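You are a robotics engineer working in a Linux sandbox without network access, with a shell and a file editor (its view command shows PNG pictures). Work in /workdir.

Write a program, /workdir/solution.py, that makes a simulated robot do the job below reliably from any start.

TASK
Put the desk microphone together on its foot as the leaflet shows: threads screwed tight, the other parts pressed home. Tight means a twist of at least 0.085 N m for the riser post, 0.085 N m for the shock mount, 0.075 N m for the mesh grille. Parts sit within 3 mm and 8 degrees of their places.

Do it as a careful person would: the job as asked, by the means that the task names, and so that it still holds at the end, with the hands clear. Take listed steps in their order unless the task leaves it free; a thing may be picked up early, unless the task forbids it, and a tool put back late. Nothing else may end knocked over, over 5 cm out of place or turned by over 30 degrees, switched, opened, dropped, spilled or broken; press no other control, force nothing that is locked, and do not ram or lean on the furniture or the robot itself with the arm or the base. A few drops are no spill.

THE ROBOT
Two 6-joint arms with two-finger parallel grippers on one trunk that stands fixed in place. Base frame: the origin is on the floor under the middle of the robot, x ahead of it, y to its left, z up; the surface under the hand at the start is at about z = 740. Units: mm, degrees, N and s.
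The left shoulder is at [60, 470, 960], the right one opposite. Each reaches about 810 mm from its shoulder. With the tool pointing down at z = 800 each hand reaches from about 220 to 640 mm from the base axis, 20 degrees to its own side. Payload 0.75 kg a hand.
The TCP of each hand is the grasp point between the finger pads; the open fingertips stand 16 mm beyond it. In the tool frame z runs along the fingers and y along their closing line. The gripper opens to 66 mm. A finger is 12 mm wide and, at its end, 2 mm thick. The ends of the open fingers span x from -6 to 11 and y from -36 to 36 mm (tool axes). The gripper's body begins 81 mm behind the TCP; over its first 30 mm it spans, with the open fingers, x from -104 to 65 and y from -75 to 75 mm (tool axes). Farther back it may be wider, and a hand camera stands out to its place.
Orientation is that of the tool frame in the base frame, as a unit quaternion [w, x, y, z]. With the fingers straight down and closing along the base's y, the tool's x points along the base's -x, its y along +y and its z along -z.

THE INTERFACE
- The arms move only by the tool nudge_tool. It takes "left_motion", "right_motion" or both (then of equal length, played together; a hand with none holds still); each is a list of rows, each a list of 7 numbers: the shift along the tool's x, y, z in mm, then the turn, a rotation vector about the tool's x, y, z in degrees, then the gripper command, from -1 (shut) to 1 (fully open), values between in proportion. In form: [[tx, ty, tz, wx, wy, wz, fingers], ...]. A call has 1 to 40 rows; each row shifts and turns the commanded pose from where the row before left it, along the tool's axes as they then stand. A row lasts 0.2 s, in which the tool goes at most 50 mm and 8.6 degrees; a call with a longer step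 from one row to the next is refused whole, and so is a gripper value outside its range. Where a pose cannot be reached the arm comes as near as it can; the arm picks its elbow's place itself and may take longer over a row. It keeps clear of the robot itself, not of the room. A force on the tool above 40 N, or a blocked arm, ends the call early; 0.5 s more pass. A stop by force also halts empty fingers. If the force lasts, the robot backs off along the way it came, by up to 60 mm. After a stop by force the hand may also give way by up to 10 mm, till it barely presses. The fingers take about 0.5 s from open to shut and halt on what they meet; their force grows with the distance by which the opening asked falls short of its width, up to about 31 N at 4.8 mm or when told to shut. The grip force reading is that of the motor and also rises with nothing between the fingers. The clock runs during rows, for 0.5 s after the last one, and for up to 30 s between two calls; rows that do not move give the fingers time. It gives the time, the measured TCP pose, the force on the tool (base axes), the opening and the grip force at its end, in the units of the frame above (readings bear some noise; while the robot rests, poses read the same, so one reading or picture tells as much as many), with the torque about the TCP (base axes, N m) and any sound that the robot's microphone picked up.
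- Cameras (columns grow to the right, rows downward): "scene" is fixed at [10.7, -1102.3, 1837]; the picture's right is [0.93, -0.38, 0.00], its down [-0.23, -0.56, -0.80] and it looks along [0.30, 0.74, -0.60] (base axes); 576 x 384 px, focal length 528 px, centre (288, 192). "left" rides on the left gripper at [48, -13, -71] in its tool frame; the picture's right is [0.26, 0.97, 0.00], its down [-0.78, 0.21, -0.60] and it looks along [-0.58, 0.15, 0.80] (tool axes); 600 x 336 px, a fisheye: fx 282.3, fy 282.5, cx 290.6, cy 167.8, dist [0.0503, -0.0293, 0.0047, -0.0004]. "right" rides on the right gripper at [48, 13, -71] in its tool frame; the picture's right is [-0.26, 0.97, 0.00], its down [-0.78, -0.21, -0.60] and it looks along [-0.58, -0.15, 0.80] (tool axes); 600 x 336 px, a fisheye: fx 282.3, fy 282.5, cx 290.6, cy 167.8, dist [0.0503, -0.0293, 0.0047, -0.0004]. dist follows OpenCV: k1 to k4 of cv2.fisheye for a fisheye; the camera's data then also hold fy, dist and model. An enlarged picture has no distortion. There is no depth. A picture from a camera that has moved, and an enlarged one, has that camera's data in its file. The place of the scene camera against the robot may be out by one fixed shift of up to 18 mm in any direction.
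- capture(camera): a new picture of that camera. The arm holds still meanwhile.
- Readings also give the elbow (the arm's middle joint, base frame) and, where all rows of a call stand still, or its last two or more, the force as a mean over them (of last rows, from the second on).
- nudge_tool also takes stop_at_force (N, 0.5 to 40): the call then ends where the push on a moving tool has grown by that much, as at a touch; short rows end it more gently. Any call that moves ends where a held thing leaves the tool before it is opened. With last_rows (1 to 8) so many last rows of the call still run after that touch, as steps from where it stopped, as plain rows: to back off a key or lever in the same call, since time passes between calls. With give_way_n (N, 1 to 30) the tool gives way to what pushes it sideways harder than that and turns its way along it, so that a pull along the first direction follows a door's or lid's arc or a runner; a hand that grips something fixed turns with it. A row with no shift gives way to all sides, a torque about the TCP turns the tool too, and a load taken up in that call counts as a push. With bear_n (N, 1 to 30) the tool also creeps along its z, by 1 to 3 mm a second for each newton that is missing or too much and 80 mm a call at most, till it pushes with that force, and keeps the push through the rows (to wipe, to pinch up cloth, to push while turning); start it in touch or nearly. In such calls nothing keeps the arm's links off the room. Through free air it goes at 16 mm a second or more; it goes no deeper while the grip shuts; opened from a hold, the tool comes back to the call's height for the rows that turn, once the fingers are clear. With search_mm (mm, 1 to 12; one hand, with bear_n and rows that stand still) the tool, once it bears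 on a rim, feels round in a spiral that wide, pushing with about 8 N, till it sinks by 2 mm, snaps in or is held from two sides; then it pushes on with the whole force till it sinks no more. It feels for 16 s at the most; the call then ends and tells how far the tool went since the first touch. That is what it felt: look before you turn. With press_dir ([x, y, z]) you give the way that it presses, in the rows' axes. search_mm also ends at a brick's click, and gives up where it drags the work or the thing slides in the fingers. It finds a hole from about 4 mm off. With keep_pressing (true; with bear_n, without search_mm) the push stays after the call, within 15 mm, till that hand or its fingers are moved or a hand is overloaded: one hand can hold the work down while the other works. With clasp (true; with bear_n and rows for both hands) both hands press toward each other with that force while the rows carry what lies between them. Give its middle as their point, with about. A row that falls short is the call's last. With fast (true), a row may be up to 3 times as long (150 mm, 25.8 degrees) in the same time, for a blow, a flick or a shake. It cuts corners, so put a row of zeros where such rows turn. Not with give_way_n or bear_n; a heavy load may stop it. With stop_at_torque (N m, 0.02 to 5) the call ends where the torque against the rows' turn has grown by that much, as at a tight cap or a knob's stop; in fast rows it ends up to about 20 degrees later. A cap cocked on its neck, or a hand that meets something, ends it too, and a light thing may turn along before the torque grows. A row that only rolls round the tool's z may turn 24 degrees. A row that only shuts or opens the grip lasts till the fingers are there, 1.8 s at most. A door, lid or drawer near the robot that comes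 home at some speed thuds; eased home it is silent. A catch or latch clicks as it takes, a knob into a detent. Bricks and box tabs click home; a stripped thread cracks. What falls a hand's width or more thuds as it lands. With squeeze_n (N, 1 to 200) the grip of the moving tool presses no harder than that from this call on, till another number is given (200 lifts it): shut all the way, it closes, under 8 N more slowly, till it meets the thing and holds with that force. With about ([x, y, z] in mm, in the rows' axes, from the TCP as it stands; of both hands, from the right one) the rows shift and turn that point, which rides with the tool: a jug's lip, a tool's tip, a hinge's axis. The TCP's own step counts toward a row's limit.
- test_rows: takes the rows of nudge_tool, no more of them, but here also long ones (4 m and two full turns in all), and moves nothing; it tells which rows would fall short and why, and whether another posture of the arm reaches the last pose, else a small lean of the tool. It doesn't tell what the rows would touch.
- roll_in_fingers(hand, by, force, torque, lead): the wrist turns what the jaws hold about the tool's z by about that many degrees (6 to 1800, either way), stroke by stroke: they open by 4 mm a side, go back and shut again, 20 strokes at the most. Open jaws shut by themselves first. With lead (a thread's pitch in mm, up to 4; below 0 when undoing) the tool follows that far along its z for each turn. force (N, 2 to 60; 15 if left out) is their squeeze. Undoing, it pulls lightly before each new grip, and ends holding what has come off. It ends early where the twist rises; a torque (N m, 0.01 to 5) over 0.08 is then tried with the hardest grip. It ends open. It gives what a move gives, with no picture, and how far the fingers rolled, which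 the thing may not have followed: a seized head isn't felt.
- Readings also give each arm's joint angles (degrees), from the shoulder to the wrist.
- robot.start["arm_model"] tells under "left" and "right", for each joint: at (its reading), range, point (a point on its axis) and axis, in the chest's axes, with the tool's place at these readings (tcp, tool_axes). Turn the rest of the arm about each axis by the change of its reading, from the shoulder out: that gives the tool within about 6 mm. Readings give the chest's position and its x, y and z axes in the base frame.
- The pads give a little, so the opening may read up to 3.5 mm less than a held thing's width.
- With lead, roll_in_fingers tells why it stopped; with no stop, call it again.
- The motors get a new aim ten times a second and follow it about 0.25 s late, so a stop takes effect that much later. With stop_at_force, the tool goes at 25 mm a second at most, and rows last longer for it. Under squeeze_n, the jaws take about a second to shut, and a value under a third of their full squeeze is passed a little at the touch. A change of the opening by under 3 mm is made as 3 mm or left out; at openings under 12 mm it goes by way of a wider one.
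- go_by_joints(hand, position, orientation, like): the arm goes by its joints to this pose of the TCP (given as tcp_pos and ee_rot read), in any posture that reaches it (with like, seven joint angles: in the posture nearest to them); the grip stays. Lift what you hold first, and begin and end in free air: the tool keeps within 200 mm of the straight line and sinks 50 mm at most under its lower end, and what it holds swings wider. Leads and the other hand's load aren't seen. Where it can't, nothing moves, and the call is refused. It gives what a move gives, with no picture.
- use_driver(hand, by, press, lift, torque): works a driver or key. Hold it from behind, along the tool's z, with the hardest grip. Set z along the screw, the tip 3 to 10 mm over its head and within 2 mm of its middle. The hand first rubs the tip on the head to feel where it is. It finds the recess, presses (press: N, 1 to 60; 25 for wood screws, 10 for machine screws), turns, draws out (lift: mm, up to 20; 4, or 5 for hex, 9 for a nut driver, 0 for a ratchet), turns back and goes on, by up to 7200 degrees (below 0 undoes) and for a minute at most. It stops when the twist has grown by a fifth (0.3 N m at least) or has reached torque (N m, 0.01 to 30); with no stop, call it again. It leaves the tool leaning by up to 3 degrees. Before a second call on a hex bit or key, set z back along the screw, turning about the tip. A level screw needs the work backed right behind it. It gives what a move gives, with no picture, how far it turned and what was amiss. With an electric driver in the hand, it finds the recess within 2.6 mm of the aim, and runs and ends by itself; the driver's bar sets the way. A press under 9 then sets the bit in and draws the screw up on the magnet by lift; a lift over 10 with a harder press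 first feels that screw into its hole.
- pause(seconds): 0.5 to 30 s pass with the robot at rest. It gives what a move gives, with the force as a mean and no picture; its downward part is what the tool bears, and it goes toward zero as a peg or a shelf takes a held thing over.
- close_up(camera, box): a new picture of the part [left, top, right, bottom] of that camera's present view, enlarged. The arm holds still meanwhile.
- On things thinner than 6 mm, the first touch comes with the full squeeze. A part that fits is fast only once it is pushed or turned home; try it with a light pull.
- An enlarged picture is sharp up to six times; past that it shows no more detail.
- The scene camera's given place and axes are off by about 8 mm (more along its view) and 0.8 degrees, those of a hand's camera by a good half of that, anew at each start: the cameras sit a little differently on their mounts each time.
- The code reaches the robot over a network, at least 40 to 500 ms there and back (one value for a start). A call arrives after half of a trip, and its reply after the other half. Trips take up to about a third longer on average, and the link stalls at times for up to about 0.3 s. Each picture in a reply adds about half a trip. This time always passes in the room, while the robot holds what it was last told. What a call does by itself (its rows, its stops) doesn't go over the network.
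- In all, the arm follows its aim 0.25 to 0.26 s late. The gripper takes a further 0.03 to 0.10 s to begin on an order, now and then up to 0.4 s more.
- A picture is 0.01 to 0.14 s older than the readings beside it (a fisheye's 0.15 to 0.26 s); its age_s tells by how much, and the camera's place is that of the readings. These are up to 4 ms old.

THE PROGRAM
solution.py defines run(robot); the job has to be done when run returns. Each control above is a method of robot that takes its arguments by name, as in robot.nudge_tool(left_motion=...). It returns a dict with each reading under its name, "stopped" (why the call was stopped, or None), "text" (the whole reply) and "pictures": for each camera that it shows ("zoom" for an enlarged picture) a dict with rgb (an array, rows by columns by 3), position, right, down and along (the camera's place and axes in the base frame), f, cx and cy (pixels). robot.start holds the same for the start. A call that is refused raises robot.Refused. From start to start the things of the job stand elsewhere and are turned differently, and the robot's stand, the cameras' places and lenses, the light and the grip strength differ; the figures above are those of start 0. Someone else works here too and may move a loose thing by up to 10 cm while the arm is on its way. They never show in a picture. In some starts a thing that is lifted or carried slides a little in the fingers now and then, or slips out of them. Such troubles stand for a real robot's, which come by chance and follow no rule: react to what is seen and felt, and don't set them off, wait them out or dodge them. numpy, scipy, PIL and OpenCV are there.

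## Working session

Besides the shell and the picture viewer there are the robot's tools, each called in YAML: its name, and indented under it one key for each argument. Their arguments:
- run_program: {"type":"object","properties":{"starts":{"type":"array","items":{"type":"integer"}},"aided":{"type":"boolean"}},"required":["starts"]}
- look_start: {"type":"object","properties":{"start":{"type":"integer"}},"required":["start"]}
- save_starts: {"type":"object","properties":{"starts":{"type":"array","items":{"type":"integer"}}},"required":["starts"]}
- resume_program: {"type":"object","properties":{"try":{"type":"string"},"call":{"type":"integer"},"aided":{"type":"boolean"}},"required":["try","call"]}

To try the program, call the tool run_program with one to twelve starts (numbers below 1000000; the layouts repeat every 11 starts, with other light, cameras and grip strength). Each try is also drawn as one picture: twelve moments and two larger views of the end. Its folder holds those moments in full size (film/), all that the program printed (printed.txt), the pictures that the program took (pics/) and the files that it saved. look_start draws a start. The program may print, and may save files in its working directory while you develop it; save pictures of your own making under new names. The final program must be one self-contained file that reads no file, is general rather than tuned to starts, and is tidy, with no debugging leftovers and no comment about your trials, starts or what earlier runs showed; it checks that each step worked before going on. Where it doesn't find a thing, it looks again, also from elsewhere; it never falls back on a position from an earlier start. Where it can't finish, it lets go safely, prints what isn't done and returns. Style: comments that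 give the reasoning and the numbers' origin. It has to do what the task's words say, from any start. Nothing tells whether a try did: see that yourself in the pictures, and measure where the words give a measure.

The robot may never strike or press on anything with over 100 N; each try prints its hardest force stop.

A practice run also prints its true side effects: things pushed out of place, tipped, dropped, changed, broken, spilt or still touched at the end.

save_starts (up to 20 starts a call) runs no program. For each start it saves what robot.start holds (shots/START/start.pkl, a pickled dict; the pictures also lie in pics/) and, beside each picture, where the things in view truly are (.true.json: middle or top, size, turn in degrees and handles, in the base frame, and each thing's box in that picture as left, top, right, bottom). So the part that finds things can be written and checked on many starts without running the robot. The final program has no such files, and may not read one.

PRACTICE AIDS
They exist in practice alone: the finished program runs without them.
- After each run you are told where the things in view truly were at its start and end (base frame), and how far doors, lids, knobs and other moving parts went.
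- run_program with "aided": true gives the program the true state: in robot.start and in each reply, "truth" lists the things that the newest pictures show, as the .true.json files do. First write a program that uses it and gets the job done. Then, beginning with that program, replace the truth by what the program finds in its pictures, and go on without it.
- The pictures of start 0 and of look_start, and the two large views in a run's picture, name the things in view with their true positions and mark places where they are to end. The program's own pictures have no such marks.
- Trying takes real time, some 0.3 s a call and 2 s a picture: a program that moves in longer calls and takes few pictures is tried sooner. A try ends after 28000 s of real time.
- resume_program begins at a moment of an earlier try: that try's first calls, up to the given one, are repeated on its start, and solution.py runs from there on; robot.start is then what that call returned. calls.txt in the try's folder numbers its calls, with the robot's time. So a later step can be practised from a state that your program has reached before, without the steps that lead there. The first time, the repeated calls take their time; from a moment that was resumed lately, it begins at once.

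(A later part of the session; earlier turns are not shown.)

```bash
cd /workdir; cat src/j_job.py; cat dev/dbg.py dev/full.py dev/log.py
```

```text
# ---------------------------------------------------------------------------------------------
# Handling the parts
# ---------------------------------------------------------------------------------------------

class Hands(Eyes):
    """Takes parts, and puts them down where and how they are easier to take."""

    hold = None                        # the hold in which the working hand has its part

    def close_on(self, name, plan):
        """Goes to a planned grasp, corrects it by a last look, and shuts the fingers."""
        bench, arm, hold = self.bench, plan.arm, plan.hold
        self.use(arm)
        self.hold, arm.opening = hold, hold.opening
        say("take", name, arm.side, plan.q, round(plan.cost, 1), hold.point)  #D
        bench.travel(arm, arm.posture(backed(plan.pose, APPROACH)))
        place = lambda: bench.poses[name][0] + bench.poses[name][1] @ hold.point
        planned = place()
        self.confirm(name, [self.look(name, planned, min(SHAPES[name].radius + 15, 55))])
        goal = shifted(plan.pose, place() - planned)
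        arm.move(backed(goal, 25), step=10)
        arm.settle(backed(goal, 25), within=1.2)
        arm.move(goal, step=5, free=False)
        say("  at", goal[0] - arm.pose[0], arm.force)  #D
        self.shut(name)
        # Shutting has centred the part and turned it square to the closing line.
        p, R = compose(inverse(arm.pose), bench.poses[name])
        square = swing(R[:, 2], R[:, 2] * [1, 0, 1]) @ R
        return (p + R @ hold.point) * [1, 0, 1] - square @ hold.point, square

    def shut(self, name, squeeze=None):
        width = self.arm.grip(0, squeeze_n=squeeze or (12 if name == "foam" else 200))
        say("  width", width)  #D
        if not -(12 if name == "foam" else 5) < width - self.hold.width < 3:      # the pads give by 3.5 mm
            raise Trouble(f"the fingers shut to {width} mm on the {name}")

    def take(self, name, plan):
        arm = plan.arm
        arm.held = name, self.close_on(name, plan)
        arm.move(shifted(arm.pose, 38 * UP), step=6, free=False)
        del self.bench.poses[name]

    def let_go(self):
        """Opens the fingers and draws the hand back."""
        arm = self.arm
        if arm.held:
            self.bench.poses[arm.held[0]], arm.held = compose(arm.pose, arm.held[1]), None
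        arm.grip(self.hold.opening, squeeze_n=200)
        arm.move(backed(arm.pose, APPROACH - 8), step=8)

    def bring_over(self, poses, height):
        """Carries the held part to a height above the best of some poses, and looks how it lies in
        the fingers by then. Returns the tool's pose that puts it there."""
        arm = self.arm
        for look in (True, False):
            plan = next(placings(self.bench, arm, *arm.held, self.hold, poses(arm.held[1])), None)
            above = plan and arm.posture(shifted(plan.pose, height * UP))
            if above is None:
                raise Trouble(f"the {arm.held[0]} can't be brought to its place as it is held")
            self.bench.travel(arm, above)
            if look:
                self.look_in_hand(self.hold.point)
        return plan.pose

    def put(self, poses):
        arm = self.arm
        goal = self.bring_over(poses, 35)
        arm.move(shifted(goal, 8 * UP), step=8)
        arm.settle(shifted(goal, 8 * UP), arm.held[1][0], within=2)
        arm.move(shifted(goal, -1.0 * UP), step=2.5, free=False)
        say("put", arm.held[0], arm.q, goal[0] - arm.pose[0], arm.force)  #D
        self.let_go()

    def places(self, arm, name, upright):
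        """What gives the poses in which to put down a part, from how it is held."""
        spots = free_spots(self.bench, arm, name, self.chance)
        return lambda held: standing(spots) if upright else lying(self.bench, arm, name, held, spots)

    def shift(self, name):
        """Stands a part up within easy reach. Where no grasp allows that, lays it so that one will."""
        bench = self.bench
        options = [(True, (0, 15, 30, 42, 48, 52, 55, 58, 62))] if SHAPES[name].round else []
        arms = self.arms if SHAPES[name].round else [self.nearest_arm(bench.middle(name))]
        for upright, slants in options + [(False, range(40, 141, 10))]:
            places = {arm: self.places(arm, name, upright) for arm in arms}
            for plan in itertools.islice(grasps(bench, arms, name, slants, HOLDS[name], self.chance), 40):
                held = compose(inverse(plan.pose), bench.poses[name])
                if any(placings(bench, plan.arm, name, held, plan.hold, places[plan.arm](held))):
                    self.take(name, plan)
                    return self.put(places[plan.arm])
        raise Trouble(f"there is no way to take the {name}")

    def slide_foot(self, spin):
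        """Slides the foot by its socket as far toward its home as one grasp allows; it is too heavy to lift."""
        bench = self.bench
        plans = itertools.islice(grasps(bench, self.arms, "foot", (0, 15, 30, 45), HOLDS["foot"], self.chance), 24)
        ways = [(plan.cost + max(map(awkwardness, path)) - done, plan, path) for plan in plans for done, path in slides(bench, plan, spin)]
        for _, plan, path in sorted(ways, key=lambda way: way[0]):
            arm = plan.arm
            if all(bench.room(arm, q, plan.hold.opening, but=["foot"]) > 3 for q in path):
                held = self.close_on("foot", plan)
                arm.follow(path, free=False, push=6 * unit((HOME - bench.poses["foot"][0]) * [1, 1, 0]))
                say("  slid", len(path), arm.forward(path[-1])[0] - arm.pose[0], path[-1] - arm.q, arm.force, arm.width)  #D
                arm.relax()
                bench.poses["foot"] = compose(arm.pose, held)
                return self.let_go()
        raise Trouble("there is no way to slide the foot")

    def recover(self):
        """After a setback: puts down what is still held, and brings the hand into free air."""
        arm = self.arm
        arm.relax()
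        if arm.held and arm.width < 3:
            name = arm.held[0]
            p = arm.pose[0] * [1, 1, 0]
            self.bench.poses[name], arm.held = (p + self.bench.ground(p) * UP, np.eye(3)), None
        if arm.held:
            name, held = arm.held
            self.bench.poses.pop(name, None)
            for height in (50, 30, 15):
                if arm.line(shifted(arm.pose, height * UP)):
                    arm.move(shifted(arm.pose, height * UP), step=6, free=False)
                    break
            for upright in (SHAPES[name].round, False):
                places = self.places(arm, name, upright)
                if any(placings(self.bench, arm, name, held, self.hold, places(held))):
                    return self.put(places)
            raise Trouble(f"there is no place for the {name}")
        if arm.opening == 0:
            arm.grip(self.hold.opening, squeeze_n=200)
        if self.bench.room(arm, arm.q, arm.width) < 20 and arm.line(backed(arm.pose, 45)):
            arm.move(backed(arm.pose, 45), step=8)


# ---------------------------------------------------------------------------------------------
# Putting the microphone together
# ---------------------------------------------------------------------------------------------

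class Job(Hands):
    def __init__(self, robot):
        super().__init__(robot)
        self.fitted = []

    def seat(self, name):
        return compose(self.bench.poses["foot"], (JOINTS[name].seat, np.eye(3)))

    def seats(self, name):
        p, R = self.seat(name)
        return standing([p]) if SHAPES[name].round else [(0, (p, frame(UP, side * R[:, 1]))) for side in (1, -1)]

    def on_stack(self, name):
        miss = self.bench.poses[name][0] - self.seat(name)[0]
        return norm(miss[:2]) < 8 and miss[2] > -8

    def bring_foot(self):
        """Clears the way, and slides the foot home with its socket toward the arm that will bring the
        filter: that hand comes from outside, slanted, and has to pass the robot's platform."""
        bench = self.bench
        for _ in range(8):
            self.study("foot")
            p, R = bench.poses["foot"]
            spin = (-75 * self.nearest_arm(bench.middle("filter")).sign - bearing(R[:, 1]) + 180) % 360 - 180
            if norm(p - HOME) < 20 and abs(spin) < 25:
                return
            blocks = lambda name: name in JOINTS and name not in self.fitted and not self.on_stack(name) and bench.in_the_way(bench.middle(name), min(SHAPES[name].radius, 40))
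            blocking = [name for name in bench.poses if blocks(name)]
            for name in blocking:
                self.study(name)
                if blocks(name):
                    self.shift(name)
            self.slide_foot(spin)
        raise Trouble("the foot doesn't get to its place")

    def fitting_grasp(self, name):
        """A grasp in which a part can be put on and fastened, or None."""
        slants = (0,) if SHAPES[name].round else (58, 62, 66, 54)
        for plan in itertools.islice(grasps(self.bench, self.arms, name, slants, HOLDS[name][:1], self.chance), 20):
            held = compose(inverse(plan.pose), self.bench.poses[name])
            if any(placings(self.bench, plan.arm, name, held, plan.hold, self.seats(name))):
                return plan

    def fetch(self, name):
        for _ in range(5):
            self.study(name)
            plan = self.fitting_grasp(name)
            if plan:
                return self.take(name, plan)
            self.shift(name)
        raise Trouble(f"the {name} can't be brought to lie well")

    def height(self, name):
        """How far the held part is above its seat."""
        return (compose(self.arm.pose, self.arm.held[1])[0] - self.seat(name)[0])[2]

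    def insert(self, name):
        """Sets the held part on what takes it, so far that it stays there."""
        bench, arm, (seat, entry) = self.bench, self.arm, JOINTS[name]
        top = bench.shapes["foot"].height - seat[2] if SHAPES[name].round else entry
        # The target is measured in nearly the posture of the fitting, so that the arm's errors cancel,
        # and from both sides, past the held part.
        goal = self.bring_over(lambda held: self.seats(name), top + 18)
        views = []
        for side in (1, -1):
            for aside in (55, 30, 0):
                q = arm.posture(shifted(goal, (top + 18) * UP + 20 * unit(goal[1][:, 0] * [1, 1, 0]) + side * aside * goal[1][:, 1]))
                if q is not None:
                    bench.travel(arm, q)
                    views.append(self.look("foot", self.seat(name)[0] + (top - 18) * UP, 45))
                    break
        self.confirm("foot", views, doubt=(4, 4, 1.5, 0.3, 0.3, 2))
        bottom = arm.held[1][0]
        goal = shifted(goal, self.seat(name)[0] - goal[0] - goal[1] @ bottom)
        bench.travel(arm, arm.posture(shifted(goal, (top + 14) * UP)))
        for height in sorted({top + 4, entry + 4}, reverse=True):
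            arm.move(shifted(goal, height * UP), step=5)
            miss = arm.settle(shifted(goal, height * UP), bottom, within=0.8)
            say("  hover", height, miss, arm.q)  #D
        save_state(self, "hover_" + name, goal=goal)  #D
        arm.move(shifted(goal, (entry - 9) * UP), step=2, free=False)
        status(self, "  down", name)  #D
        if self.height(name) > entry - 2:
            down = [float(v) for v in arm.pose[1].T @ -UP]
            arm.take(self.robot.nudge_tool(**{f"{arm.side}_motion": [[0, 0, 0, 0, 0, 0, -1]] * 3}, bear_n=8, search_mm=4, press_dir=down))
            status(self, "  searched", name)  #D
            arm.lose_aim()
            arm.relax()
            if self.height(name) > entry - 2:
                raise Trouble(f"the {name} doesn't go on")

    def press(self, name):
        """Pushes the held part down, harder each time that it stops, till a firm push moves it no more."""
        arm, force = self.arm, 4
        while force < 25 and self.height(name) > -6:
            before = self.height(name)
            arm.move(shifted(arm.pose, -np.clip(before, 3, 10) * UP), step=2, free=False, push=-force * UP, rest=2)
            status(self, f"  press {force}", name)  #D
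            force += 6 * (before - self.height(name) < 2.5)
        arm.relax()
        self.let_go()

    def screw(self, name):
        """Turns the part in strokes till it twists the wrist back."""
        arm, hold, bench = self.arm, self.hold, self.bench
        bench.poses[name], arm.held = compose(arm.pose, arm.held[1]), None
        axis = lambda: arm.pose[1].T @ (bench.poses[name][0] - arm.pose[0]) * [1, 0, 0]
        arm.relax()
        total = 0  #D
        for _ in range(8):
            arm.grip(hold.opening, squeeze_n=200)
            arm.twist(PAD, -135 - arm.sign * arm.q[5])
            self.confirm(name, [self.look(name, arm.pose[0] + 15 * arm.pose[1][:, 2], 45)], doubt=(2, 2, 1.5, 1, 1, 1))
            R = frame(-UP, arm.pose[1][:, 1])
            arm.settle((bench.poses[name][0] + hold.point - R @ (PAD + 4 * UP), R), PAD)
            point = axis()
            self.shut(name, THREADS[name])
            arm.wait(2)
            held = compose(inverse(arm.pose), bench.poses[name])
            q0 = arm.q[5]  #D
            try:
                arm.twist(point, 270, push=5, lead=PITCH, stop_at_torque=0.1)
                seated = False
            except Trouble:
                seated = True
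            total += abs(arm.q[5] - q0)  #D
            bench.poses[name] = compose(arm.pose, held)
            status(self, f"  stroke {total:.0f} {seated} {point[0]:.1f}", name)  #D
            if seated:
                # The stop lets the wrist spring back, so a plain short turn follows. What the torque
                # reading drops by as the fingers open is the twist that the part was left with.
                arm.twist(point, 18, push=5)
                arm.wait(3)
                twisted = arm.torque
                q0 = arm.q[5]  #D
                arm.grip(hold.opening, squeeze_n=200)
                arm.wait(2)
                say("  twist", round(arm.torque - twisted, 3), round(arm.q[5] - q0, 2), truth(self, name))  #D
                if arm.torque - twisted > 0.11:
                    return self.let_go()
        raise Trouble(f"the {name} doesn't get tight")

    def check(self, name):
        """Looks from two sides whether a part sits at its seat; if so, it counts as part of the stack."""
        bench, shape = self.bench, SHAPES[name]
        stack = stack_of([other for other in self.fitted + [name] if SHAPES[other].round])
        seat, _ = self.seat(name)
        views = self.views(name, seat + 15 * UP, 190, 65, slope=58)
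        foot, _ = fit_pose(stack, bench.poses["foot"], views, (4, 4, 1.5, 0.5, 0.5, 2))
        bench.poses["foot"] = foot
        seat, R = self.seat(name)
        pose, support = max((fit_pose(shape, (seat + rise * UP, R), views, (2, 2, 4, 3, 3, 3)) for rise in (0, 4, 9)), key=lambda fit: fit[1])
        say("check", name, round(support, 2), pose[0] - seat, round(angle_between(pose[1][:, 2], R[:, 2]), 1), "foot", foot[0], truth(self, name), truth(self, "foot"))  #D
        if support < SUPPORTED:
            bench.poses[name] = foot[0] + 80 * X, np.eye(3)
            raise Trouble(f"the {name} is not on the microphone")
        bench.poses[name] = pose
        if norm(pose[0] - seat) > 2.5 or angle_between(pose[1][:, 2], R[:, 2]) > 5:
            raise Trouble(f"the {name} is not home")
        self.fitted.append(name)
        if shape.round:
            bench.shapes["foot"] = stack
            del bench.poses[name]

    def fit(self, name):
        arm = self.arm
        if self.setbacks or not self.fitted:
            was_on = self.on_stack(name) and compose(inverse(self.bench.poses["foot"]), self.bench.poses[name])
            self.bring_foot()
            if was_on:
                self.bench.poses[name] = compose(self.bench.poses["foot"], was_on)
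        save_state(self, "begin_" + name)  #D
        if self.on_stack(name):
            plan = self.fitting_grasp(name)
            if plan is None:
                raise Trouble(f"the {name} can't be taken again")
            plan.arm.held = name, self.close_on(name, plan)
            del self.bench.poses[name]
        else:
            self.fetch(name)
            self.insert(name)
        self.screw(name) if name in THREADS else self.press(name)
        self.check(name)

    def assemble(self):
        for name in JOINTS:
            self.setbacks = 0
            while name not in self.fitted:
                try:
                    if self.setbacks:
                        self.recover()
                    self.fit(name)
                except Trouble as trouble:
                    print(f"{name}: {trouble}")
                    say("TROUBLE", trouble)  #D
                    self.setbacks += 1
                    if self.setbacks > MAX_SETBACKS:
                        raise
        self.bench.travel(self.arm, PARKED)


# ---- development only ----
TN={'foot':'stand foot','riser':'riser post','mount':'shock mount','body':'microphone body','capsule':'microphone capsule','grille':'mesh grille','foam':'foam windscreen','filter':'pop filter'}
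LOGF=open('dbg.txt','w'); ROBOT=None; MAX_SETBACKS=6
def say(*a): print('%4d %3d'%(len(ROBOT.log)-1,ROBOT.npic),*a,file=LOGF,flush=True)
def truth(job,n):
    t=ROBOT.truth.get(TN[n]); return t and '<%d %d %d y%d t%d>'%(*t['centre'],t['yaw'],t['tilt']) or ''
def status(job,tag,n):
    a=job.arm; r=ROBOT.log[-1][2]; P=compose(a.pose,a.held[1]) if a.held else job.bench.poses[n]
    ex=[l[:110] for l in r['text'].split('\n') if l and not l.startswith(('left','right','chest','time','truth'))][:3]
    say(tag,P[0]-job.seat(n)[0],'F',a.force,'Tz %.2f'%a.torque,'w',a.width,truth(job,n),truth(job,'foot'),*ex)
def save_state(job,tag,**kw):
    A=[{k:v for k,v in a.__dict__.items() if k!='robot'} for a in job.arms]
    J={k:v for k,v in job.__dict__.items() if k not in('robot','arms','arm','bench','filter_arm','hold')}
    pickle.dump((A,J,job.arms.index(job.arm),0,job.hold and tuple(job.hold),job.bench.board,job.bench.poses,ROBOT.truth,dict(ROBOT.start),kw),open('state_%d_%s.pkl'%(len(ROBOT.log)-1+BASE,tag),'wb')); say('STATE',tag,len(ROBOT.log)-1+BASE)
BASE=0
def load_state(robot,f):
    global BASE
    BASE=int(f.split('state_')[1].split('_')[0])
    A,J,i,k,hold,board,poses,T,start,kw=pickle.load(open(f,'rb')); robot.start=start; robot.truth={**T,**robot.truth}
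    job=Job.__new__(Job); job.__dict__.update(J); job.robot=robot; job.arms=[]
    for d in A: a=Arm.__new__(Arm); a.__dict__.update(d); a.robot=robot; job.arms.append(a)
    job.arm=job.arms[i]; job.hold=hold and Hold(*hold); job.bench=Bench(board); job.bench.poses=poses
    job.bench.shapes['foot']=stack_of([n for n in job.fitted if SHAPES[n].round]); return job,kw
def harness(robot,f):
    global ROBOT
    ROBOT=Log(robot); t0=time.time(); c0=time.process_time()
    try: f(ROBOT)
    except Exception: traceback.print_exc(file=LOGF); print(traceback.format_exc()[-300:])
    finally: say('END robot %.0f s, real %.0f s, cpu %.0f s'%(ROBOT.t,time.time()-t0,time.process_time()-c0)); ROBOT.save()
def main(robot):
    job=Job(robot); job.set_up(); job.assemble(); print('done')
def run(robot): harness(robot,main)


# ---- development harness (not part of the final program) ----
import pickle, time, traceback
np.set_printoptions(suppress=True, linewidth=200, precision=2)
class Log:
    def __init__(s,robot):
        s.r=robot; s.start=robot.start; s.Refused=robot.Refused; s.log=[('start',{},s.strip(robot.start))]; s.notes=[]; s.npic=0; s.truth={}; s.keep(robot.start)
    def keep(s,r):
        for t in r.get('truth') or []: s.truth[t['name']]=t
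        s.t=r.get('time_s',getattr(s,'t',0))
    def strip(s,r):
        o={k:v for k,v in r.items() if k!='pictures'}
        o['pictures']={c:{k:v for k,v in p.items() if k!='rgb'} for c,p in r.get('pictures',{}).items()}
        return o
    def __getattr__(s,n):
        f=getattr(s.r,n)
        def g(**kw):
            r=f(**kw); s.log.append((n,kw,s.strip(r))); s.keep(r)
            if n=='close_up': r['pictures']['zoom']['n']=s.npic; s.npic+=1
            return r
        return g
    def save(s): pickle.dump(s.log,open('log.pkl','wb')); pickle.dump(VIEWS,open('views.pkl','wb'))
VIEWS=[]
_vi=View.__init__
def _view_init(self,picture,pose,arm=None):
    _vi(self,picture,pose,arm); self.n=picture.get('n')
    VIEWS.append(dict(n=self.n,pose=pose,side=arm and arm.side,reading=arm and arm.reading,opening=arm and arm.width,cal=arm and (arm.offset.copy(),arm.shift.copy(),arm.mount)))
View.__init__=_view_init
```

```bash
cd /workdir; cat src/h_plan.py; cat dev/fake.py dev/util.py
```

```text
# ---------------------------------------------------------------------------------------------
# Room to move, and grasps
# ---------------------------------------------------------------------------------------------

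# The hand behind the fingers as balls (x, y, z, radius) in the tool frame, from side views of it:
# the rail, the wrist, and the block on its back. The camera's ball is added for each hand.
HAND_BALLS = np.array([(x, y, -94, 15) for x in (-12, 16) for y in range(-62, 63, 31)]
                      + [(0, 0, -130, 36), (0, 0, -165, 36), (0, 0, -200, 38), (-50, 0, -118, 20), (-88, 0, -116, 33)], float)
# What stands on the board, in its frame: two pegs and a ring, and the pop filter's two rests.
FIXTURES = [Box((x - a, y - b, 0), (x + a, y + b, h), "wood")
            for x, y, a, b, h in [(-55, 112, 4, 4, 8), (-40, 185, 4, 4, 8), (25, 105, 10, 10, 13), (78, -57, 12, 10, 10), (78, -185, 12, 10, 13)]]
# The robot's platform ends at x = 175 and z = 835; the robot guards it by its uncorrected readings.
PLATFORM = Box((-400, -900, 0), (190, 900, 848), "black")
LEAFLET = BOARD_HALF[0] + 45       # it leans back from about this far behind the board's middle
PAD = np.array([3.0, 0, 0])        # the pads' middle line lies beside the TCP
APPROACH = 60.0                    # how far back along the tool a grasp or a release begins and ends

# Threads need the hand straight above them, which it can be only within 600 mm of its shoulder.
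# So the foot is slid to this place, where both hands can be; no loose part may lie near it.
HOME = np.array([300.0, 0, TABLE_Z])
ELBOW_ROOM = 105.0

# Where each part is held: the point on it, its width there, the fingers' opening on the way, and
# the sides from which they may come. The first one is the hold in which the part is fitted.
Hold = collections.namedtuple("Hold", "point width opening sides")
ROUND = range(0, 360, 10)
HOLDS = {"foot": [Hold([0, 50, 24], 20.4, 36, (90, 270)), Hold([0, 50, 24], 13.6, 30, (0, 180))],
         "riser": [Hold(27 * UP, 20, 36, ROUND)],
         "mount": [Hold(32 * UP, 58, OPEN, ROUND)],
         "body": [Hold(45 * UP, 38, 54, ROUND)] + [Hold(h * UP, 38, 48, ROUND) for h in (35, 50, 20)],
         "capsule": [Hold(20 * UP, 26, 42, ROUND)],
         "grille": [Hold(25 * UP, 40, 56, ROUND), Hold(25 * UP, 40, 50, ROUND)],
         "foam": [Hold(32 * UP, 54, OPEN, ROUND)],
         "filter": [Hold(38 * UP, 14.8, 30, (90, 270))] + [Hold(h * UP, 7, 20, ROUND) for h in (100, 75)]}
Plan = collections.namedtuple("Plan", "cost arm pose q hold")


class Bench:
    """What stands where, and how much room that leaves."""

    def __init__(self, board):
        self.board = board
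        self.shapes, self.poses = dict(SHAPES), {}

    def on_board(self, points):
        return (points - self.board[0]) @ self.board[1]

    def ground(self, points):
        return np.where(np.all(np.abs(self.on_board(points)[..., :2]) < BOARD_HALF, -1), BOARD_Z, TABLE_Z)

    def middle(self, name):
        return self.poses[name][0] + self.poses[name][1] @ self.shapes[name].middle

    def covered(self, view, but, nearer_than=np.inf):
        """The pixels of a view that the other parts take up."""
        mask = np.zeros(view.rgb.shape[:2], np.uint8)
        for name, pose in self.poses.items():
            if name != but and norm(self.middle(name) - view.pose[0]) < nearer_than:
                view.cover(mask, self.shapes[name], pose)
        return cv2.dilate(mask, np.ones((7, 7))) > 0

    def clutter(self, points, but=()):
        """How far points are from the nearest thing other than the table and the board."""
        local = self.on_board(points)
        found = [PLATFORM.distance(points), np.maximum(LEAFLET - local[:, 0], points[:, 2] - 1020)]
        found += [fixture.distance(local) for fixture in FIXTURES]
        for name, (p, R) in self.poses.items():
            if name not in but and norm(points - self.middle(name)).min() < self.shapes[name].radius + 130:
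                found.append(self.shapes[name].distance((points - p) @ R))
        return np.min(found, 0)

    def room(self, arm, q, opening, held=None, but=()):
        """The least gap round the fingers and what they hold, and round the rest of the arm, which is
        modelled more coarsely and has to keep 6 mm more."""
        (p, R), joints, _ = arm.chain(q)
        small = np.vstack(fingers(opening))
        if held:
            small = np.vstack([small, SHAPES[held[0]].hull @ held[1][1].T + held[1][0]])
        balls = np.vstack([HAND_BALLS, [54, 15 * arm.sign, -79, 14]])
        points = np.vstack([np.vstack([small, balls[:, :3]]) @ R.T + p, spaced(joints[2], joints[3], 50)])
        radii = np.r_[np.zeros(len(small)), balls[:, 3] + 6, np.full(6, 46.0)]
        return (np.minimum(self.clutter(points, but), points[:, 2] - self.ground(points)) - radii).min()

    def route(self, arm, goal):
        """Postures that lead to a goal with 25 mm of room (failing that, 12), or near its ends as much
        as they have. Where the direct way is blocked, the arm is raised, or first drawn back as well."""
        room = functools.cache(lambda q: self.room(arm, np.array(q), max(arm.width, arm.opening), arm.held))

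        @functools.cache
        def free(a, b, wanted):
            least = min(room(a) - 2, room(b) - 2, wanted)
            return least > min(room(tuple(arm.q)), room(tuple(goal)), wanted) - 4 and all(
                room(tuple(q)) > least for q in np.linspace(a, b, 25)[1:-1])

        def ways_out(q):
            drawn = arm.posture(backed(arm.forward(q), 70))
            for first in [[q]] + ([] if drawn is None else [[q, drawn]]):
                for lift in (0, 10, 22, 40):
                    yield lift + 30 * len(first), first + [first[-1] - lift * np.eye(6)[1]] * (lift > 0)

        ways = sorted(itertools.product(ways_out(arm.q), ways_out(goal)), key=lambda way: way[0][0] + way[1][0])
        for wanted, ((_, out), (_, back)) in itertools.product((25, 12), ways):
            stops = [tuple(q) for q in out + back[::-1]]
            if all(free(a, b, wanted) for a, b in zip(stops, stops[1:])):
                return stops
        raise Trouble(f"there is no free way for the {arm.side} arm")

    def travel(self, arm, goal):
        """Follows the route at up to 30 mm and 7 degrees a row, slower at both ends."""
        stops = self.route(arm, goal)
        fine = np.vstack([np.linspace(a, b, 20) for a, b in zip(stops, stops[1:])])
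        poses = [arm.forward(q) for q in fine]
        steps = [max(norm(b[0] - a[0]) / 30, norm(turn_of(a[1].T @ b[1])) / 7) for a, b in zip(poses, poses[1:])]
        way = np.r_[0, np.maximum(steps, np.abs(np.diff(fine, axis=0)).max(1) / 9).cumsum()]
        speeds = np.r_[0.3, 0.6, np.ones(int(way[-1])), 0.6, 0.3]
        marks = speeds.cumsum() / speeds.sum() * way[-1]
        arm.follow(np.stack([np.interp(marks, way, joint) for joint in fine.T], 1), rest=2)

    def in_the_way(self, point, radius):
        """Whether a thing there crowds the foot at its home, or blocks its way to it."""
        apart = norm((np.linspace(self.poses["foot"][0], HOME, 30) - point)[:, :2])
        return apart[-1] < ELBOW_ROOM + radius or apart.argmin() > 0 and apart.min() < SHAPES["foot"].radius + radius + 10


def awkwardness(q):
    """A cost of a posture: a stretched elbow and a straight or twisted wrist make it less exact."""
    return max(0, 40 - q[2]) / 12 + max(0, 30 - q[4]) / 8 + (q[3] / 90) ** 2 + (q[5] / 170) ** 4 + (q[5] / 200) ** 2


def backed(pose, by):
    """The pose drawn back along its own z."""
    return shifted(pose, -by * pose[1][:, 2])


def hold_pose(point, slant, side, flip, depth):
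    """The tool's pose in a part's frame. The tool comes slanted from the part's top toward one of
    its sides; the point lies between the pads at a depth beyond the TCP."""
    R = about_z(side) @ about_y(slant) @ TOOL_DOWN @ about_z(180 * flip)
    return point - R @ (PAD + depth * UP), R


def grasps(bench, arms, name, slants, holds, chance):
    """Ways to take a part where it lies, the best first. Chance shuffles ways that are about as good."""
    found = []
    for arm, (rank, hold), slant, flip in itertools.product(arms, enumerate(holds), slants, (0, 1)):
        for side in hold.sides:
            pose = compose(bench.poses[name], hold_pose(hold.point, slant, side, flip, 12))
            q = arm.posture(pose, spare=8) if pose[1][2, 2] < -0.45 else None
            if q is not None:
                # A closing line that isn't level makes one finger touch first and roll the part.
                cost = awkwardness(q) + 6 * abs(pose[1][2, 1]) + 2 * (1 + pose[1][2, 2]) + rank + chance()
                found.append((cost, arm, hold, slant, side, flip))
    # Where nothing else will do, a fingertip may just brush the table.
    for least, (cost, arm, hold, *angles) in itertools.product((0.5, -1.5), sorted(found, key=lambda item: item[0])):
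        for depth in (4, 6, 8, 10, 12):
            pose = compose(bench.poses[name], hold_pose(hold.point, *angles, depth))
            q = arm.posture(pose, spare=8)
            if q is None or bench.room(arm, q, hold.opening) < least:
                continue
            back, up = (arm.line(end, step=12, start=q) for end in (backed(pose, APPROACH), shifted(pose, 40 * UP)))
            if back and up and all(bench.room(arm, other, hold.opening) > least for other in back):
                yield Plan(cost, arm, pose, q, hold)
                break


def free_spots(bench, arm, name, chance):
    """Flat places on the board or the table with room round them, the best for this arm first."""
    spots = np.array([[x, y, 0.0] for x in range(260, 560, 15) for y in range(-330, 331, 15)])
    spots[:, 2] = bench.ground(spots)
    to_edge = np.abs(Box([*-BOARD_HALF, -999], [*BOARD_HALF, 999], "").distance(bench.on_board(spots)))
    room = bench.clutter(spots + 8 * UP, but=[name])
    reach = norm((spots - arm.shoulder)[:, :2])
    cost = np.abs(reach - 420) / 100 + np.maximum(0, 130 - room) / 25 + np.maximum(0, 330 - spots[:, 0]) / 40
    cost += [chance() for _ in spots]
    found = []
    for i in np.argsort(cost):
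        if (room[i] > 50 and to_edge[i] > 35 and abs(reach[i] - 410) < 130 and not bench.in_the_way(spots[i], 55)
                and all(norm(spots[i] - other) > 55 for other in found)):
            found.append(spots[i])
    return found[:5]


def standing(spots):
    return [(rank / 2, (spot, about_z(yaw))) for rank, spot in enumerate(spots) for yaw in range(0, 360, 10)]


def lying(bench, arm, name, held, spots):
    """Poses of a held part on its side, the better the easier it then is to take it so that it can be
    stood up: slanted from its top, with the block on the hand's back toward that top."""
    shape, point = SHAPES[name], HOLDS[name][0].point
    below = held[1][2] * ([1, 1, 0] if shape.round else Y)      # the tool as upright as may be; the hoop flat
    flat = frame(X, UP) @ frame(UP, -below).T
    low = ((shape.hull - point) @ flat.T)[:, 2].min()
    found = []
    for (rank, spot), yaw in itertools.product(enumerate(spots), range(0, 360, 15)):
        R = about_z(yaw) @ flat
        pose = spot - low * UP - R @ point, R
        q = arm.posture((spot - low * UP, about_z(yaw) @ about_y(33) @ TOOL_DOWN), spare=20)
        points = shape.hull @ R.T + pose[0]
        if q is not None and np.all(bench.ground(points) == spot[2]) and bench.clutter(points, but=[name]).min() > 20:
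            # Fingers on the filter's thin stem reach below it; it is then let go a little above the table.
            found += [(rank / 2 + awkwardness(q) + gap, shifted(pose, gap * UP)) for gap in ((0,) if shape.round else (0, 4, 8, 12))]
    return found


def placings(bench, arm, name, held, hold, poses):
    """Ways to put a held part into one of some poses, each with a cost of its own; the best first."""
    found = []
    for cost, pose in poses:
        pose = compose(pose, inverse(held))
        q = arm.posture(pose, spare=8)
        if q is not None:
            found.append(Plan(cost + awkwardness(q), arm, pose, q, hold))
    for plan in sorted(found, key=lambda plan: plan.cost):
        if bench.room(arm, plan.q, hold.opening, but=[name]) > 0.5:
            paths = [arm.line(end, start=plan.q) for end in (shifted(plan.pose, 40 * UP), backed(plan.pose, APPROACH))]
            if all(paths) and all(bench.room(arm, q, hold.opening, but=[name]) > 0.5 for q in paths[0] + paths[1]):
                yield plan


def slides(bench, plan, spin):
    """Joint paths that slide the foot toward its home in a grasp while turning it by all or some of
    a spin, as far as the arm can follow; each with how much of the work it gets done."""
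    p, R = start = bench.poses["foot"]
    grip = compose(inverse(start), plan.pose)
    lean = turn_of(swing(R[:, 2], UP))
    rim = around(SHAPES["foot"].radius, 0, np.linspace(0, 2 * np.pi, 36))
    for degrees in (spin, spin / 2, 0):
        work = norm(HOME - p) / 12 + abs(degrees) / 5      # in rows of 12 mm or 5 degrees
        poses = []
        for k in np.arange(1, int(work) + 3) / (int(work) + 2):
            at = p + k * (HOME - p)
            at[2] = TABLE_Z + (BOARD_Z - TABLE_Z) * np.sqrt(np.mean(bench.ground(at + rim) == BOARD_Z))      # over the edge
            poses.append(compose((at, about_z(k * degrees) @ turn(min(1, 3 * k) * lean) @ R), grip))
        path = plan.arm.along(poses, plan.q)
        while path and not plan.arm.line(backed(plan.arm.forward(path[-1]), APPROACH), start=path[-1]):
            path.pop()
        if path:
            yield work * len(path) / len(poses), path


def viewpoints(bench, arm, at, distance, slope, chance):
    """Postures from which the hand's camera sees a point, with the way it looks; the best first.
    Slope is how far from straight down it should look."""
    sight = arm.mount[1] @ unit([0, -0.3, 1])      # toward the picture's top, clear of the fingers
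    found = []
    for tilt, side, roll in itertools.product((15, 35, 50, 62), range(0, 360, 20), (-60, 0, 60)):
        look = about_z(side) @ about_y(tilt) @ -UP
        R = about_z(bearing(at - arm.shoulder) + roll) @ TOOL_DOWN
        R = swing(R @ sight, look) @ R
        q = arm.posture((at - look * distance - R @ arm.mount[0], R), spare=8)
        if q is not None:
            found.append((awkwardness(q) + abs(tilt - slope) / 25 + np.abs(q - arm.q).max() / 150 + chance(), q, look))
    for _, q, look in sorted(found, key=lambda item: item[0]):
        if bench.room(arm, q, arm.width, arm.held) > 20:
            yield q, look
# kinematic dry run of the planning with true poses
import sys,time,traceback; sys.path.insert(0,'/workdir/dev')
from gt import *
G=src(); globals().update({k:v for k,v in G.items() if not k.startswith('__')}); GT=pickle.load(open('dev/gt.pkl','rb'))
G['say']=lambda *a:print('   ',*a) if VERB and not str(a[0]).startswith('  ') else None; G['truth']=lambda *a:''; G['status']=lambda *a:None; G['save_state']=lambda *a,**k:None; G['MAX_SETBACKS']=2
VERB='-v' in sys.argv
class R:
    class Refused(Exception): pass
def follow(s,path,**k):
    s.reading=path[-1]-s.offset; s.rows=getattr(s,'rows',0)+len(path)
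    if s.opening>0: s.width=s.opening
def grip(s,o,**k): s.opening=o; s.width=o if o else JOB.hold.width; return s.width
Arm.follow=follow; Arm.grip=grip; Arm.relax=lambda s:None; Arm.wait=lambda s,r=0:None
Arm.settle=lambda s,g,*a,**k:np.zeros(3)
Job.look=lambda s,*a:1
def study(s,n):
    b=s.bench; s.use(s.nearest_arm(b.middle(n))); sh=b.shapes[n]; V=s.views(n,b.middle(n),135+sh.radius,0)
    if len(V)<2: print('      only',len(V),'views',n)
Job.study=study; Job.confirm=lambda s,*a,**k:None; Job.look_in_hand=lambda s,p:None
def fasten(s,n): s.arm.move(shifted(s.arm.pose,-s.height(n)*UP)); s.let_go()
Job.screw=Job.press=fasten
def check(s,n):
    V=s.views(n,s.seat(n)[0]+15*UP,190,65,slope=58)
    if len(V)<2: print('      only',len(V),'views check',n)
    s.fitted.append(n)
    if SHAPES[n].round: s.bench.shapes['foot']=stack_of(s.fitted); del s.bench.poses[n]
Job.check=check
_co=Job.close_on
def co(s,n,p): TAKES.append('%s%s%.0f'%(n[:4],p.arm.side[0].upper(),p.cost)); return _co(s,n,p)
Job.close_on=co
for s in [int(a) for a in sys.argv[1:] if a[0]!='-']:
    r=R(); r.start=pickle.load(open(f'shots/{s%11}/start.pkl','rb')); JOB=j=Job(r); TAKES=[]
    board,cal=pickle.load(open(f'runs/013_start{s}/cal.pkl','rb'))
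    for a,c in zip(j.arms,cal): a.offset,a.shift,a.mount=c; a.reading=PARKED-a.offset
    j.bench=Bench(board); j.bench.poses={n:v[0] for n,v in GT[s].items()}; t0=time.time()
    try: j.assemble()
    except Exception: print(" | ".join(l.split(" in ")[-1] for l in traceback.format_exc().split("\n") if "File" in l or "Error" in l))
    print(s,'%.0fs'%(time.time()-t0),sum(getattr(a,'rows',0) for a in j.arms),*TAKES,flush=True)
import numpy as np, json, glob, pickle, cv2
from PIL import Image
def loadpic(f):
    j=json.load(open(f[:-4]+'.json')); p={k:(np.array(v,float) if isinstance(v,list) else v) for k,v in j.items()}
    p['rgb']=np.array(Image.open(f).convert('RGB')); return p
def run(n): return glob.glob('/workdir/runs/%03d_*'%n)[0]
def log(n): return pickle.load(open(run(n)+'/log.pkl','rb'))
def load_src(*names):
    import builtins
    g={}; exec(''.join(open('/workdir/'+n).read() for n in names),g); return g
class Fake:
    def __init__(s,d):
        s.L=pickle.load(open(d+'/log.pkl','rb')); s.start=s.L[0][2]
def aim_track(G,d,side):
    """(call index, name, aim joints, read joints, reply, rows)"""
    r=Fake(d); a=G['Arm'](r,side); aim=None; out=[]
    from scipy.spatial.transform import Rotation as Rot
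    for i,(n,kw,rep) in enumerate(r.L):
        if n=='go_by_joints' and kw['hand']==side:
            w,x,y,z=kw['orientation']; aim=(np.array(kw['position']),Rot.from_quat([x,y,z,w]).as_matrix()); rows=0
        elif n=='nudge_tool' and side+'_motion' in kw and aim is not None:
            rows=len(kw[side+'_motion'])
            for row in kw[side+'_motion']: aim=(aim[0]+aim[1]@row[:3],aim[1]@G['turn'](row[3:6]))
        else: continue
        a.take(rep); out.append((i,n,a.nearest(aim,a.q),a.q,rep,rows))
    return out
def views(G,d):
    """View objects of a run, with the dev notes"""
    V=pickle.load(open(d+'/views.pkl','rb')); fs=sorted(glob.glob(d+'/pics/*zoom.png'),key=lambda f:int(f.split('/')[-1].split('_')[0])); out=[]
    class A: pass
    for v in V:
        if v['n'] is None: continue
        a=None
        if v['side']: a=A(); a.side=v['side']; a.mount=v['cal'][2]; a.reading=v['reading']; a.width=v['opening']
        w=G['View'](loadpic(fs[v['n']]),v['pose'],a); w.note=v; w.file=fs[v['n']]
        out.append(w)
    return out
def rectify(v,o,ax,ay,xr,yr,s=4,step=10):
    x,y=np.meshgrid(np.arange(xr[0],xr[1],1/s),np.arange(yr[0],yr[1],1/s))
    px=v.project(o+x[...,None]*ax+y[...,None]*ay).astype(np.float32)
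    im=cv2.remap(np.ascontiguousarray(v.rgb[...,::-1]),px,None,cv2.INTER_LINEAR)
    im=(255*(im/255.)**0.6).astype(np.uint8); g=im.copy()
    for a in range(-(-xr[0]//step)*step,xr[1],step):
        u=int((a-xr[0])*s); cv2.line(g,(u,0),(u,g.shape[0]),(0,0,255) if a==0 else (255,200,0),1)
    for a in range(-(-yr[0]//step)*step,yr[1],step):
        u=int((a-yr[0])*s); cv2.line(g,(0,u),(g.shape[1],u),(0,0,255) if a==0 else (255,200,0),1)
    im=cv2.addWeighted(im,0.65,g,0.35,0)
    for a in range(-(-xr[0]//(2*step))*2*step,xr[1],2*step): cv2.putText(im,str(a),(int((a-xr[0])*s),10),0,0.4,(0,0,0))
    for a in range(-(-yr[0]//(2*step))*2*step,yr[1],2*step): cv2.putText(im,str(a),(0,int((a-yr[0])*s)),0,0.4,(0,0,0))
    return im

def overlay(v,items,gamma=0.7,col=(0,255,0),mask=True):
    im=(255*(v.rgb[...,::-1]/255.)**gamma).astype(np.uint8).copy()
    if mask:
        c,_=cv2.findContours(v.hidden,cv2.RETR_LIST,cv2.CHAIN_APPROX_SIMPLE); cv2.drawContours(im,c,-1,(255,0,255),1)
    for shape,pose in items:
        pts,_=shape.outline((v.pose[0]-pose[0])@pose[1])
        for u in v.project(pts@pose[1].T+pose[0]):
            if abs(u).max()<5000: cv2.circle(im,(int(u[0]*8),int(u[1]*8)),10,col,-1,cv2.LINE_AA,3)
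    return im
def sheet(ims,cols,sc=1,f='/workdir/m.png'):
    H=max(i.shape[0] for i in ims); W=max(i.shape[1] for i in ims)
    ims=[cv2.copyMakeBorder(i,0,H-i.shape[0],0,W-i.shape[1],cv2.BORDER_CONSTANT) for i in ims]
    while len(ims)%cols: ims.append(ims[0]*0)
    m=np.vstack([np.hstack(ims[i:i+cols]) for i in range(0,len(ims),cols)])
    cv2.imwrite(f,cv2.resize(m,None,fx=sc,fy=sc,interpolation=cv2.INTER_AREA))
```

```bash
cd /workdir; cat src/d_shapes.py; sed -n 1,75p src/c_board.py; ls runs | tail -8; ls runs/023_start11 | head -40
```

```text
# ---------------------------------------------------------------------------------------------
# Shapes. Each tells how far points are from it, its surface, and its lines as an eye sees them.
# ---------------------------------------------------------------------------------------------

def spaced(a, b, step):
    """Points spread evenly between a and b, off the ends."""
    n = max(1, int(round(norm(np.subtract(b, a)) / step)))
    return a + np.subtract(b, a) * (np.arange(n)[:, None] + 0.5) / n


def around(r, h, angles):
    return np.stack(np.broadcast_arrays(r * np.cos(angles), r * np.sin(angles), h), -1)


def whole_turn(r, step):
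    return np.linspace(0, 2 * np.pi, max(6, int(2 * np.pi * r / step)), endpoint=False)


class Lathe:
    """A turned shape. Its profile runs from the bottom out and up to the top; a corner is
    (radius, height, whether it shows as a line, the material from there to the next)."""
    FINE, RIM = 0.25, 12.0           # mm: cell size and margin of the table of distances

    def __init__(self, *profile, place=(np.zeros(3), np.eye(3))):
        self.place = place
        self.corners = np.array([corner[:2] for corner in profile], float)
        self.sharp = [corner[2] for corner in profile]
        self.materials = [corner[3] for corner in profile]
        self.low = np.array([-self.corners[:, 0].max(), self.corners[:, 1].min()]) - self.RIM
        self.high = self.corners.max(0) + self.RIM
        solid = np.zeros(((self.high - self.low) / self.FINE + 1).astype(int)[::-1], np.uint8)
        section = np.vstack([self.corners, self.corners[::-1] * [-1, 1]])
        cv2.fillPoly(solid, [np.round((section - self.low) / self.FINE).astype(np.int32)], 1)
        self.table = self.FINE * (ndimage.distance_transform_edt(1 - solid) - ndimage.distance_transform_edt(solid))

    def sides(self):
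        for a, b, material in zip(self.corners, self.corners[1:], self.materials):
            yield a, b, unit([b[1] - a[1], a[0] - b[0]]), material

    def distance(self, points):
        x, y, h = np.moveaxis((points - self.place[0]) @ self.place[1], -1, 0)
        r = np.hypot(x, y)
        near_r, near_h = np.minimum(r, self.high[0]), np.clip(h, self.low[1], self.high[1])
        return (self.table[((near_h - self.low[1]) / self.FINE).astype(int), ((near_r - self.low[0]) / self.FINE).astype(int)]
                + np.hypot(r - near_r, h - near_h))

    def surface(self, step):
        for a, b, normal, material in self.sides():
            for r, h in spaced(a, b, step):
                angles = whole_turn(r, step)
                yield (around(r, h, angles) @ self.place[1].T + self.place[0],
                       around(*normal, angles) @ self.place[1].T, material)

    def outline(self, eye, step):
        eye = (eye - self.place[0]) @ self.place[1]
        found = []
        sides = list(self.sides())
        for before, after, sharp in zip(sides, sides[1:], self.sharp[1:]):
            # A blunt corner shows only where one of its sides faces the eye and the other does not.
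            r, h = after[0]
            angles = whole_turn(r, min(step, r / 2))
            points = around(r, h, angles)
            faces = [(around(*side[2], angles) * (eye - points)).sum(-1) > 0 for side in (before, after)]
            shows = (faces[0] | faces[1]) if sharp else (faces[0] != faces[1]) & (before[2] @ (after[1] - after[0]) < 0)
            found.append((points[shows], around(1, 0, angles[shows] + np.pi / 2)))
        for a, b, (outward, upward), _ in sides:
            # A side's limbs lie where the line of sight grazes it.
            cosine = (a[0] * outward + upward * (a[1] - eye[2])) / (outward * norm(eye[:2]) + 1e-9)
            if outward > 0.2 and abs(cosine) < 1:
                for angle in np.arctan2(eye[1], eye[0]) + np.arccos(cosine) * np.array([-1, 1]):
                    points = around(*spaced(a, b, step).T, angle)
                    found.append((points, np.tile(around(*unit(b - a), angle), (len(points), 1))))
        points, along = (np.vstack(column) @ self.place[1].T for column in zip(*found))
        return points + self.place[0], along


class Box:
    """A box between two corners. Blunt edges show only in its outline."""

    def __init__(self, low, high, material, sharp=True):
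        self.middle, self.half = np.add(low, high) / 2, np.subtract(high, low) / 2
        self.material, self.sharp = material, sharp

    def distance(self, points):
        beyond = np.abs(points - self.middle) - self.half
        return norm(np.maximum(beyond, 0)) + np.minimum(beyond.max(-1), 0)

    def surface(self, step):
        for axis, side in itertools.product(range(3), (-1, 1)):
            spans = [[side * half] if k == axis else spaced([-half], [half], step)[:, 0] for k, half in enumerate(self.half)]
            points = self.middle + np.array(list(itertools.product(*spans)))
            yield points, np.tile(side * np.eye(3)[axis], (len(points), 1)), self.material

    def outline(self, eye, step):
        found = [(np.zeros((0, 3)),) * 2]
        for axis, i, j in itertools.product(range(3), (-1, 1), (-1, 1)):
            faces = (np.roll([0, i, j], axis) * (eye - self.middle) > self.half).sum()
            if faces == 1 or faces == 2 and self.sharp:
                points = spaced(*(self.middle + self.half * np.roll([end, i, j], axis) for end in (-1, 1)), step / 2)
                found.append((points, np.tile(np.eye(3)[axis], (len(points), 1))))
        return tuple(np.vstack(column) for column in zip(*found))


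class Shape:
    """Pieces joined into one rigid thing. Its frame lies in the middle of its lower end, z up."""

    def __init__(self, *pieces, step=3.0):
        self.pieces, self.step = pieces, step
        patches = [patch for piece in pieces for patch in piece.surface(step)]
        self.points, self.normals = (np.vstack([patch[k] for patch in patches]) for k in (0, 1))
        self.materials = np.concatenate([[list(TONES).index(patch[2])] * len(patch[0]) for patch in patches])
        self.lumps = [np.vstack([patch[0] for patch in piece.surface(step)]) for piece in pieces]      # nearly convex
        self.hull = self.points[::len(self.points) // 200]      # enough points to tell what it touches
        self.middle = self.points.mean(0) * UP
        self.radius = norm(self.points - self.middle).max()
        self.height = self.points[:, 2].max()
        self.round = all(isinstance(piece, Lathe) for piece in pieces)
        self.known_aspects = {}

    def distance(self, points):
        return np.min([piece.distance(points) for piece in self.pieces], 0)

    def seen(self, points, eye):
        """Which points the shape itself does not hide."""
        march = np.geomspace(1.2, 2 * self.radius, 36)[:, None, None]
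        return self.distance(points + march * unit(eye - points)).min(0) > -0.5

    def outline(self, eye):
        points, along = (np.vstack(column) for column in zip(*(piece.outline(eye, self.step) for piece in self.pieces)))
        seen = self.seen(points, eye)
        return points[seen], along[seen]

    def aspect(self, down, side, count=36):
        """A few of the lines and faces that show from afar in a direction, about the shape's middle:
        points on the lines, points a bit farther along them, points on the faces, their materials."""
        if (down, side) not in self.known_aspects:
            eye = self.middle + about_z(side) @ about_y(down) @ (280 * UP)
            lines, along = self.outline(eye)
            facing = (unit(eye - self.points) * self.normals).sum(1)
            facing = np.where(facing > 0.3, facing * self.seen(self.points, eye), 0).cumsum()
            faces = np.searchsorted(facing, spaced([0], facing[-1:], facing[-1] / count)[:, 0])
            few = np.linspace(0, len(lines) - 1, count).astype(int)
            points = np.vstack([lines[few], lines[few] + along[few], self.points[faces]]) - self.middle
            self.known_aspects[down, side] = points, self.materials[faces]
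        return self.known_aspects[down, side]

    def aspects(self, axes, sights):
        """The aspects of many poses at once, in steps of 10 degrees. A round shape is first turned to face the eye."""
        x, y, z = np.einsum("nij,ni->jn", axes, sights)
        down, side = np.arccos(np.clip(z, -1, 1)), np.arctan2(y, x)
        if self.round:
            axes, side = axes @ Rotation.from_rotvec(side[:, None] * UP).as_matrix(), 0 * side
        cells, which = np.unique(np.degrees(down) // 10 * 12 + np.round(np.degrees(side) / 30) % 12, return_inverse=True)
        points, materials = zip(*(self.aspect(cell // 12 * 10 + 5, cell % 12 * 30) for cell in cells))
        return axes, np.array(points)[which], np.array(materials)[which]
# ---------------------------------------------------------------------------------------------
# Pictures, the board, and the calibration of the arms on its grid
# ---------------------------------------------------------------------------------------------

# The project board as measured in pictures: 250 x 500 mm, 8 mm thick, with a 20 mm grid drawn
# from its middle. Its own frame lies in the middle of its top, with y along the long side.
BOARD_HALF = np.array([125.0, 250.0])
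BOARD_Z = TABLE_Z + 8
CELL = 20.0


def camera_pose(picture):
    u, _, v = np.linalg.svd(np.stack([picture["right"], picture["down"], picture["along"]], 1))
    return np.array(picture["position"], float), u @ v


def fill(mask, pixels):
    cv2.fillConvexPoly(mask, cv2.convexHull(np.clip(pixels, -2e4, 2e4).astype(np.int32)), 1)


class View:
    """A picture without distortion and the pose of its camera."""

    def __init__(self, picture, pose, arm=None):
        self.rgb, self.f, self.pose, self.arm = picture["rgb"], picture["f"], pose, arm
        self.centre = np.array([picture["cx"], picture["cy"]]) - 0.5
        self.size = np.array(self.rgb.shape[1::-1])
        self.distance = (pose[0][2] - BOARD_Z) / max(-pose[1][2, 2], 0.6)      # to what it shows, roughly
        self.blur = None, None
        self.hidden = np.zeros(self.rgb.shape[:2], np.uint8)      # behind the hand's own fingers
        if arm:
            self.reading = arm.reading
            for finger in fingers(arm.width, grown=2.5):
                finger = finger[((finger - arm.mount[0]) @ arm.mount[1])[:, 2] > 8]
                fill(self.hidden, self.project(finger, arm.mount))

    @property
    def log(self):
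        return np.log(self.rgb.astype(np.float32) + 8)      # in logs, light and shade only add

    def clues(self):
        return Clues(self)

    def project(self, points, pose=None):
        p, R = pose or self.pose
        local = (points - p) @ R
        return local[..., :2] / np.maximum(local[..., 2:], 1e-3) * self.f + self.centre

    def cover(self, mask, shape, pose):
        for points in shape.lumps:
            points = points @ pose[1].T + pose[0]
            points = points[(points - self.pose[0]) @ self.pose[1][:, 2] > 10]      # in front of the lens
            if len(points):
                fill(mask, self.project(points))

    def rays(self, pixels):
        """Directions of pixels in the camera's axes."""
        return np.concatenate([(pixels - self.centre) / self.f, np.ones(pixels.shape[:-1] + (1,))], -1)

    def shows(self, pixels, border=2):
        return np.all((pixels >= border) & (pixels <= self.size - 1 - border), -1)

    def free(self, pixels):
        return self.shows(pixels, 4) & (self.sample(self.hidden, pixels) == 0)

    def blurred(self, step):
        """The picture in logs, fit to be read at steps of so many pixels."""
        level = int(np.round(np.log2(step)))
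        if level != self.blur[0]:
            self.blur = level, cv2.GaussianBlur(self.log, (0, 0), 0.7 * 2 ** level)
        return self.blur[1]

    def sample(self, image, pixels):
        """Nearest values of an image; pixels outside take the border's."""
019_start3
020_start3
021_start3
022_start11
023_start11
023_start14
023_start20
023_start21
calls.txt
dbg.txt
film
film.png
log.pkl
pics
printed.txt
solution.py
state_142_hover_riser.pkl
state_206_begin_mount.pkl
state_227_hover_mount.pkl
state_289_begin_body.pkl
state_368_hover_body.pkl
state_381_begin_capsule.pkl
state_401_hover_capsule.pkl
state_433_begin_capsule.pkl
state_451_begin_grille.pkl
state_616_begin_grille.pkl
state_671_hover_grille.pkl
state_750_begin_foam.pkl
state_769_begin_foam.pkl
state_97_begin_riser.pkl
views.pkl
```

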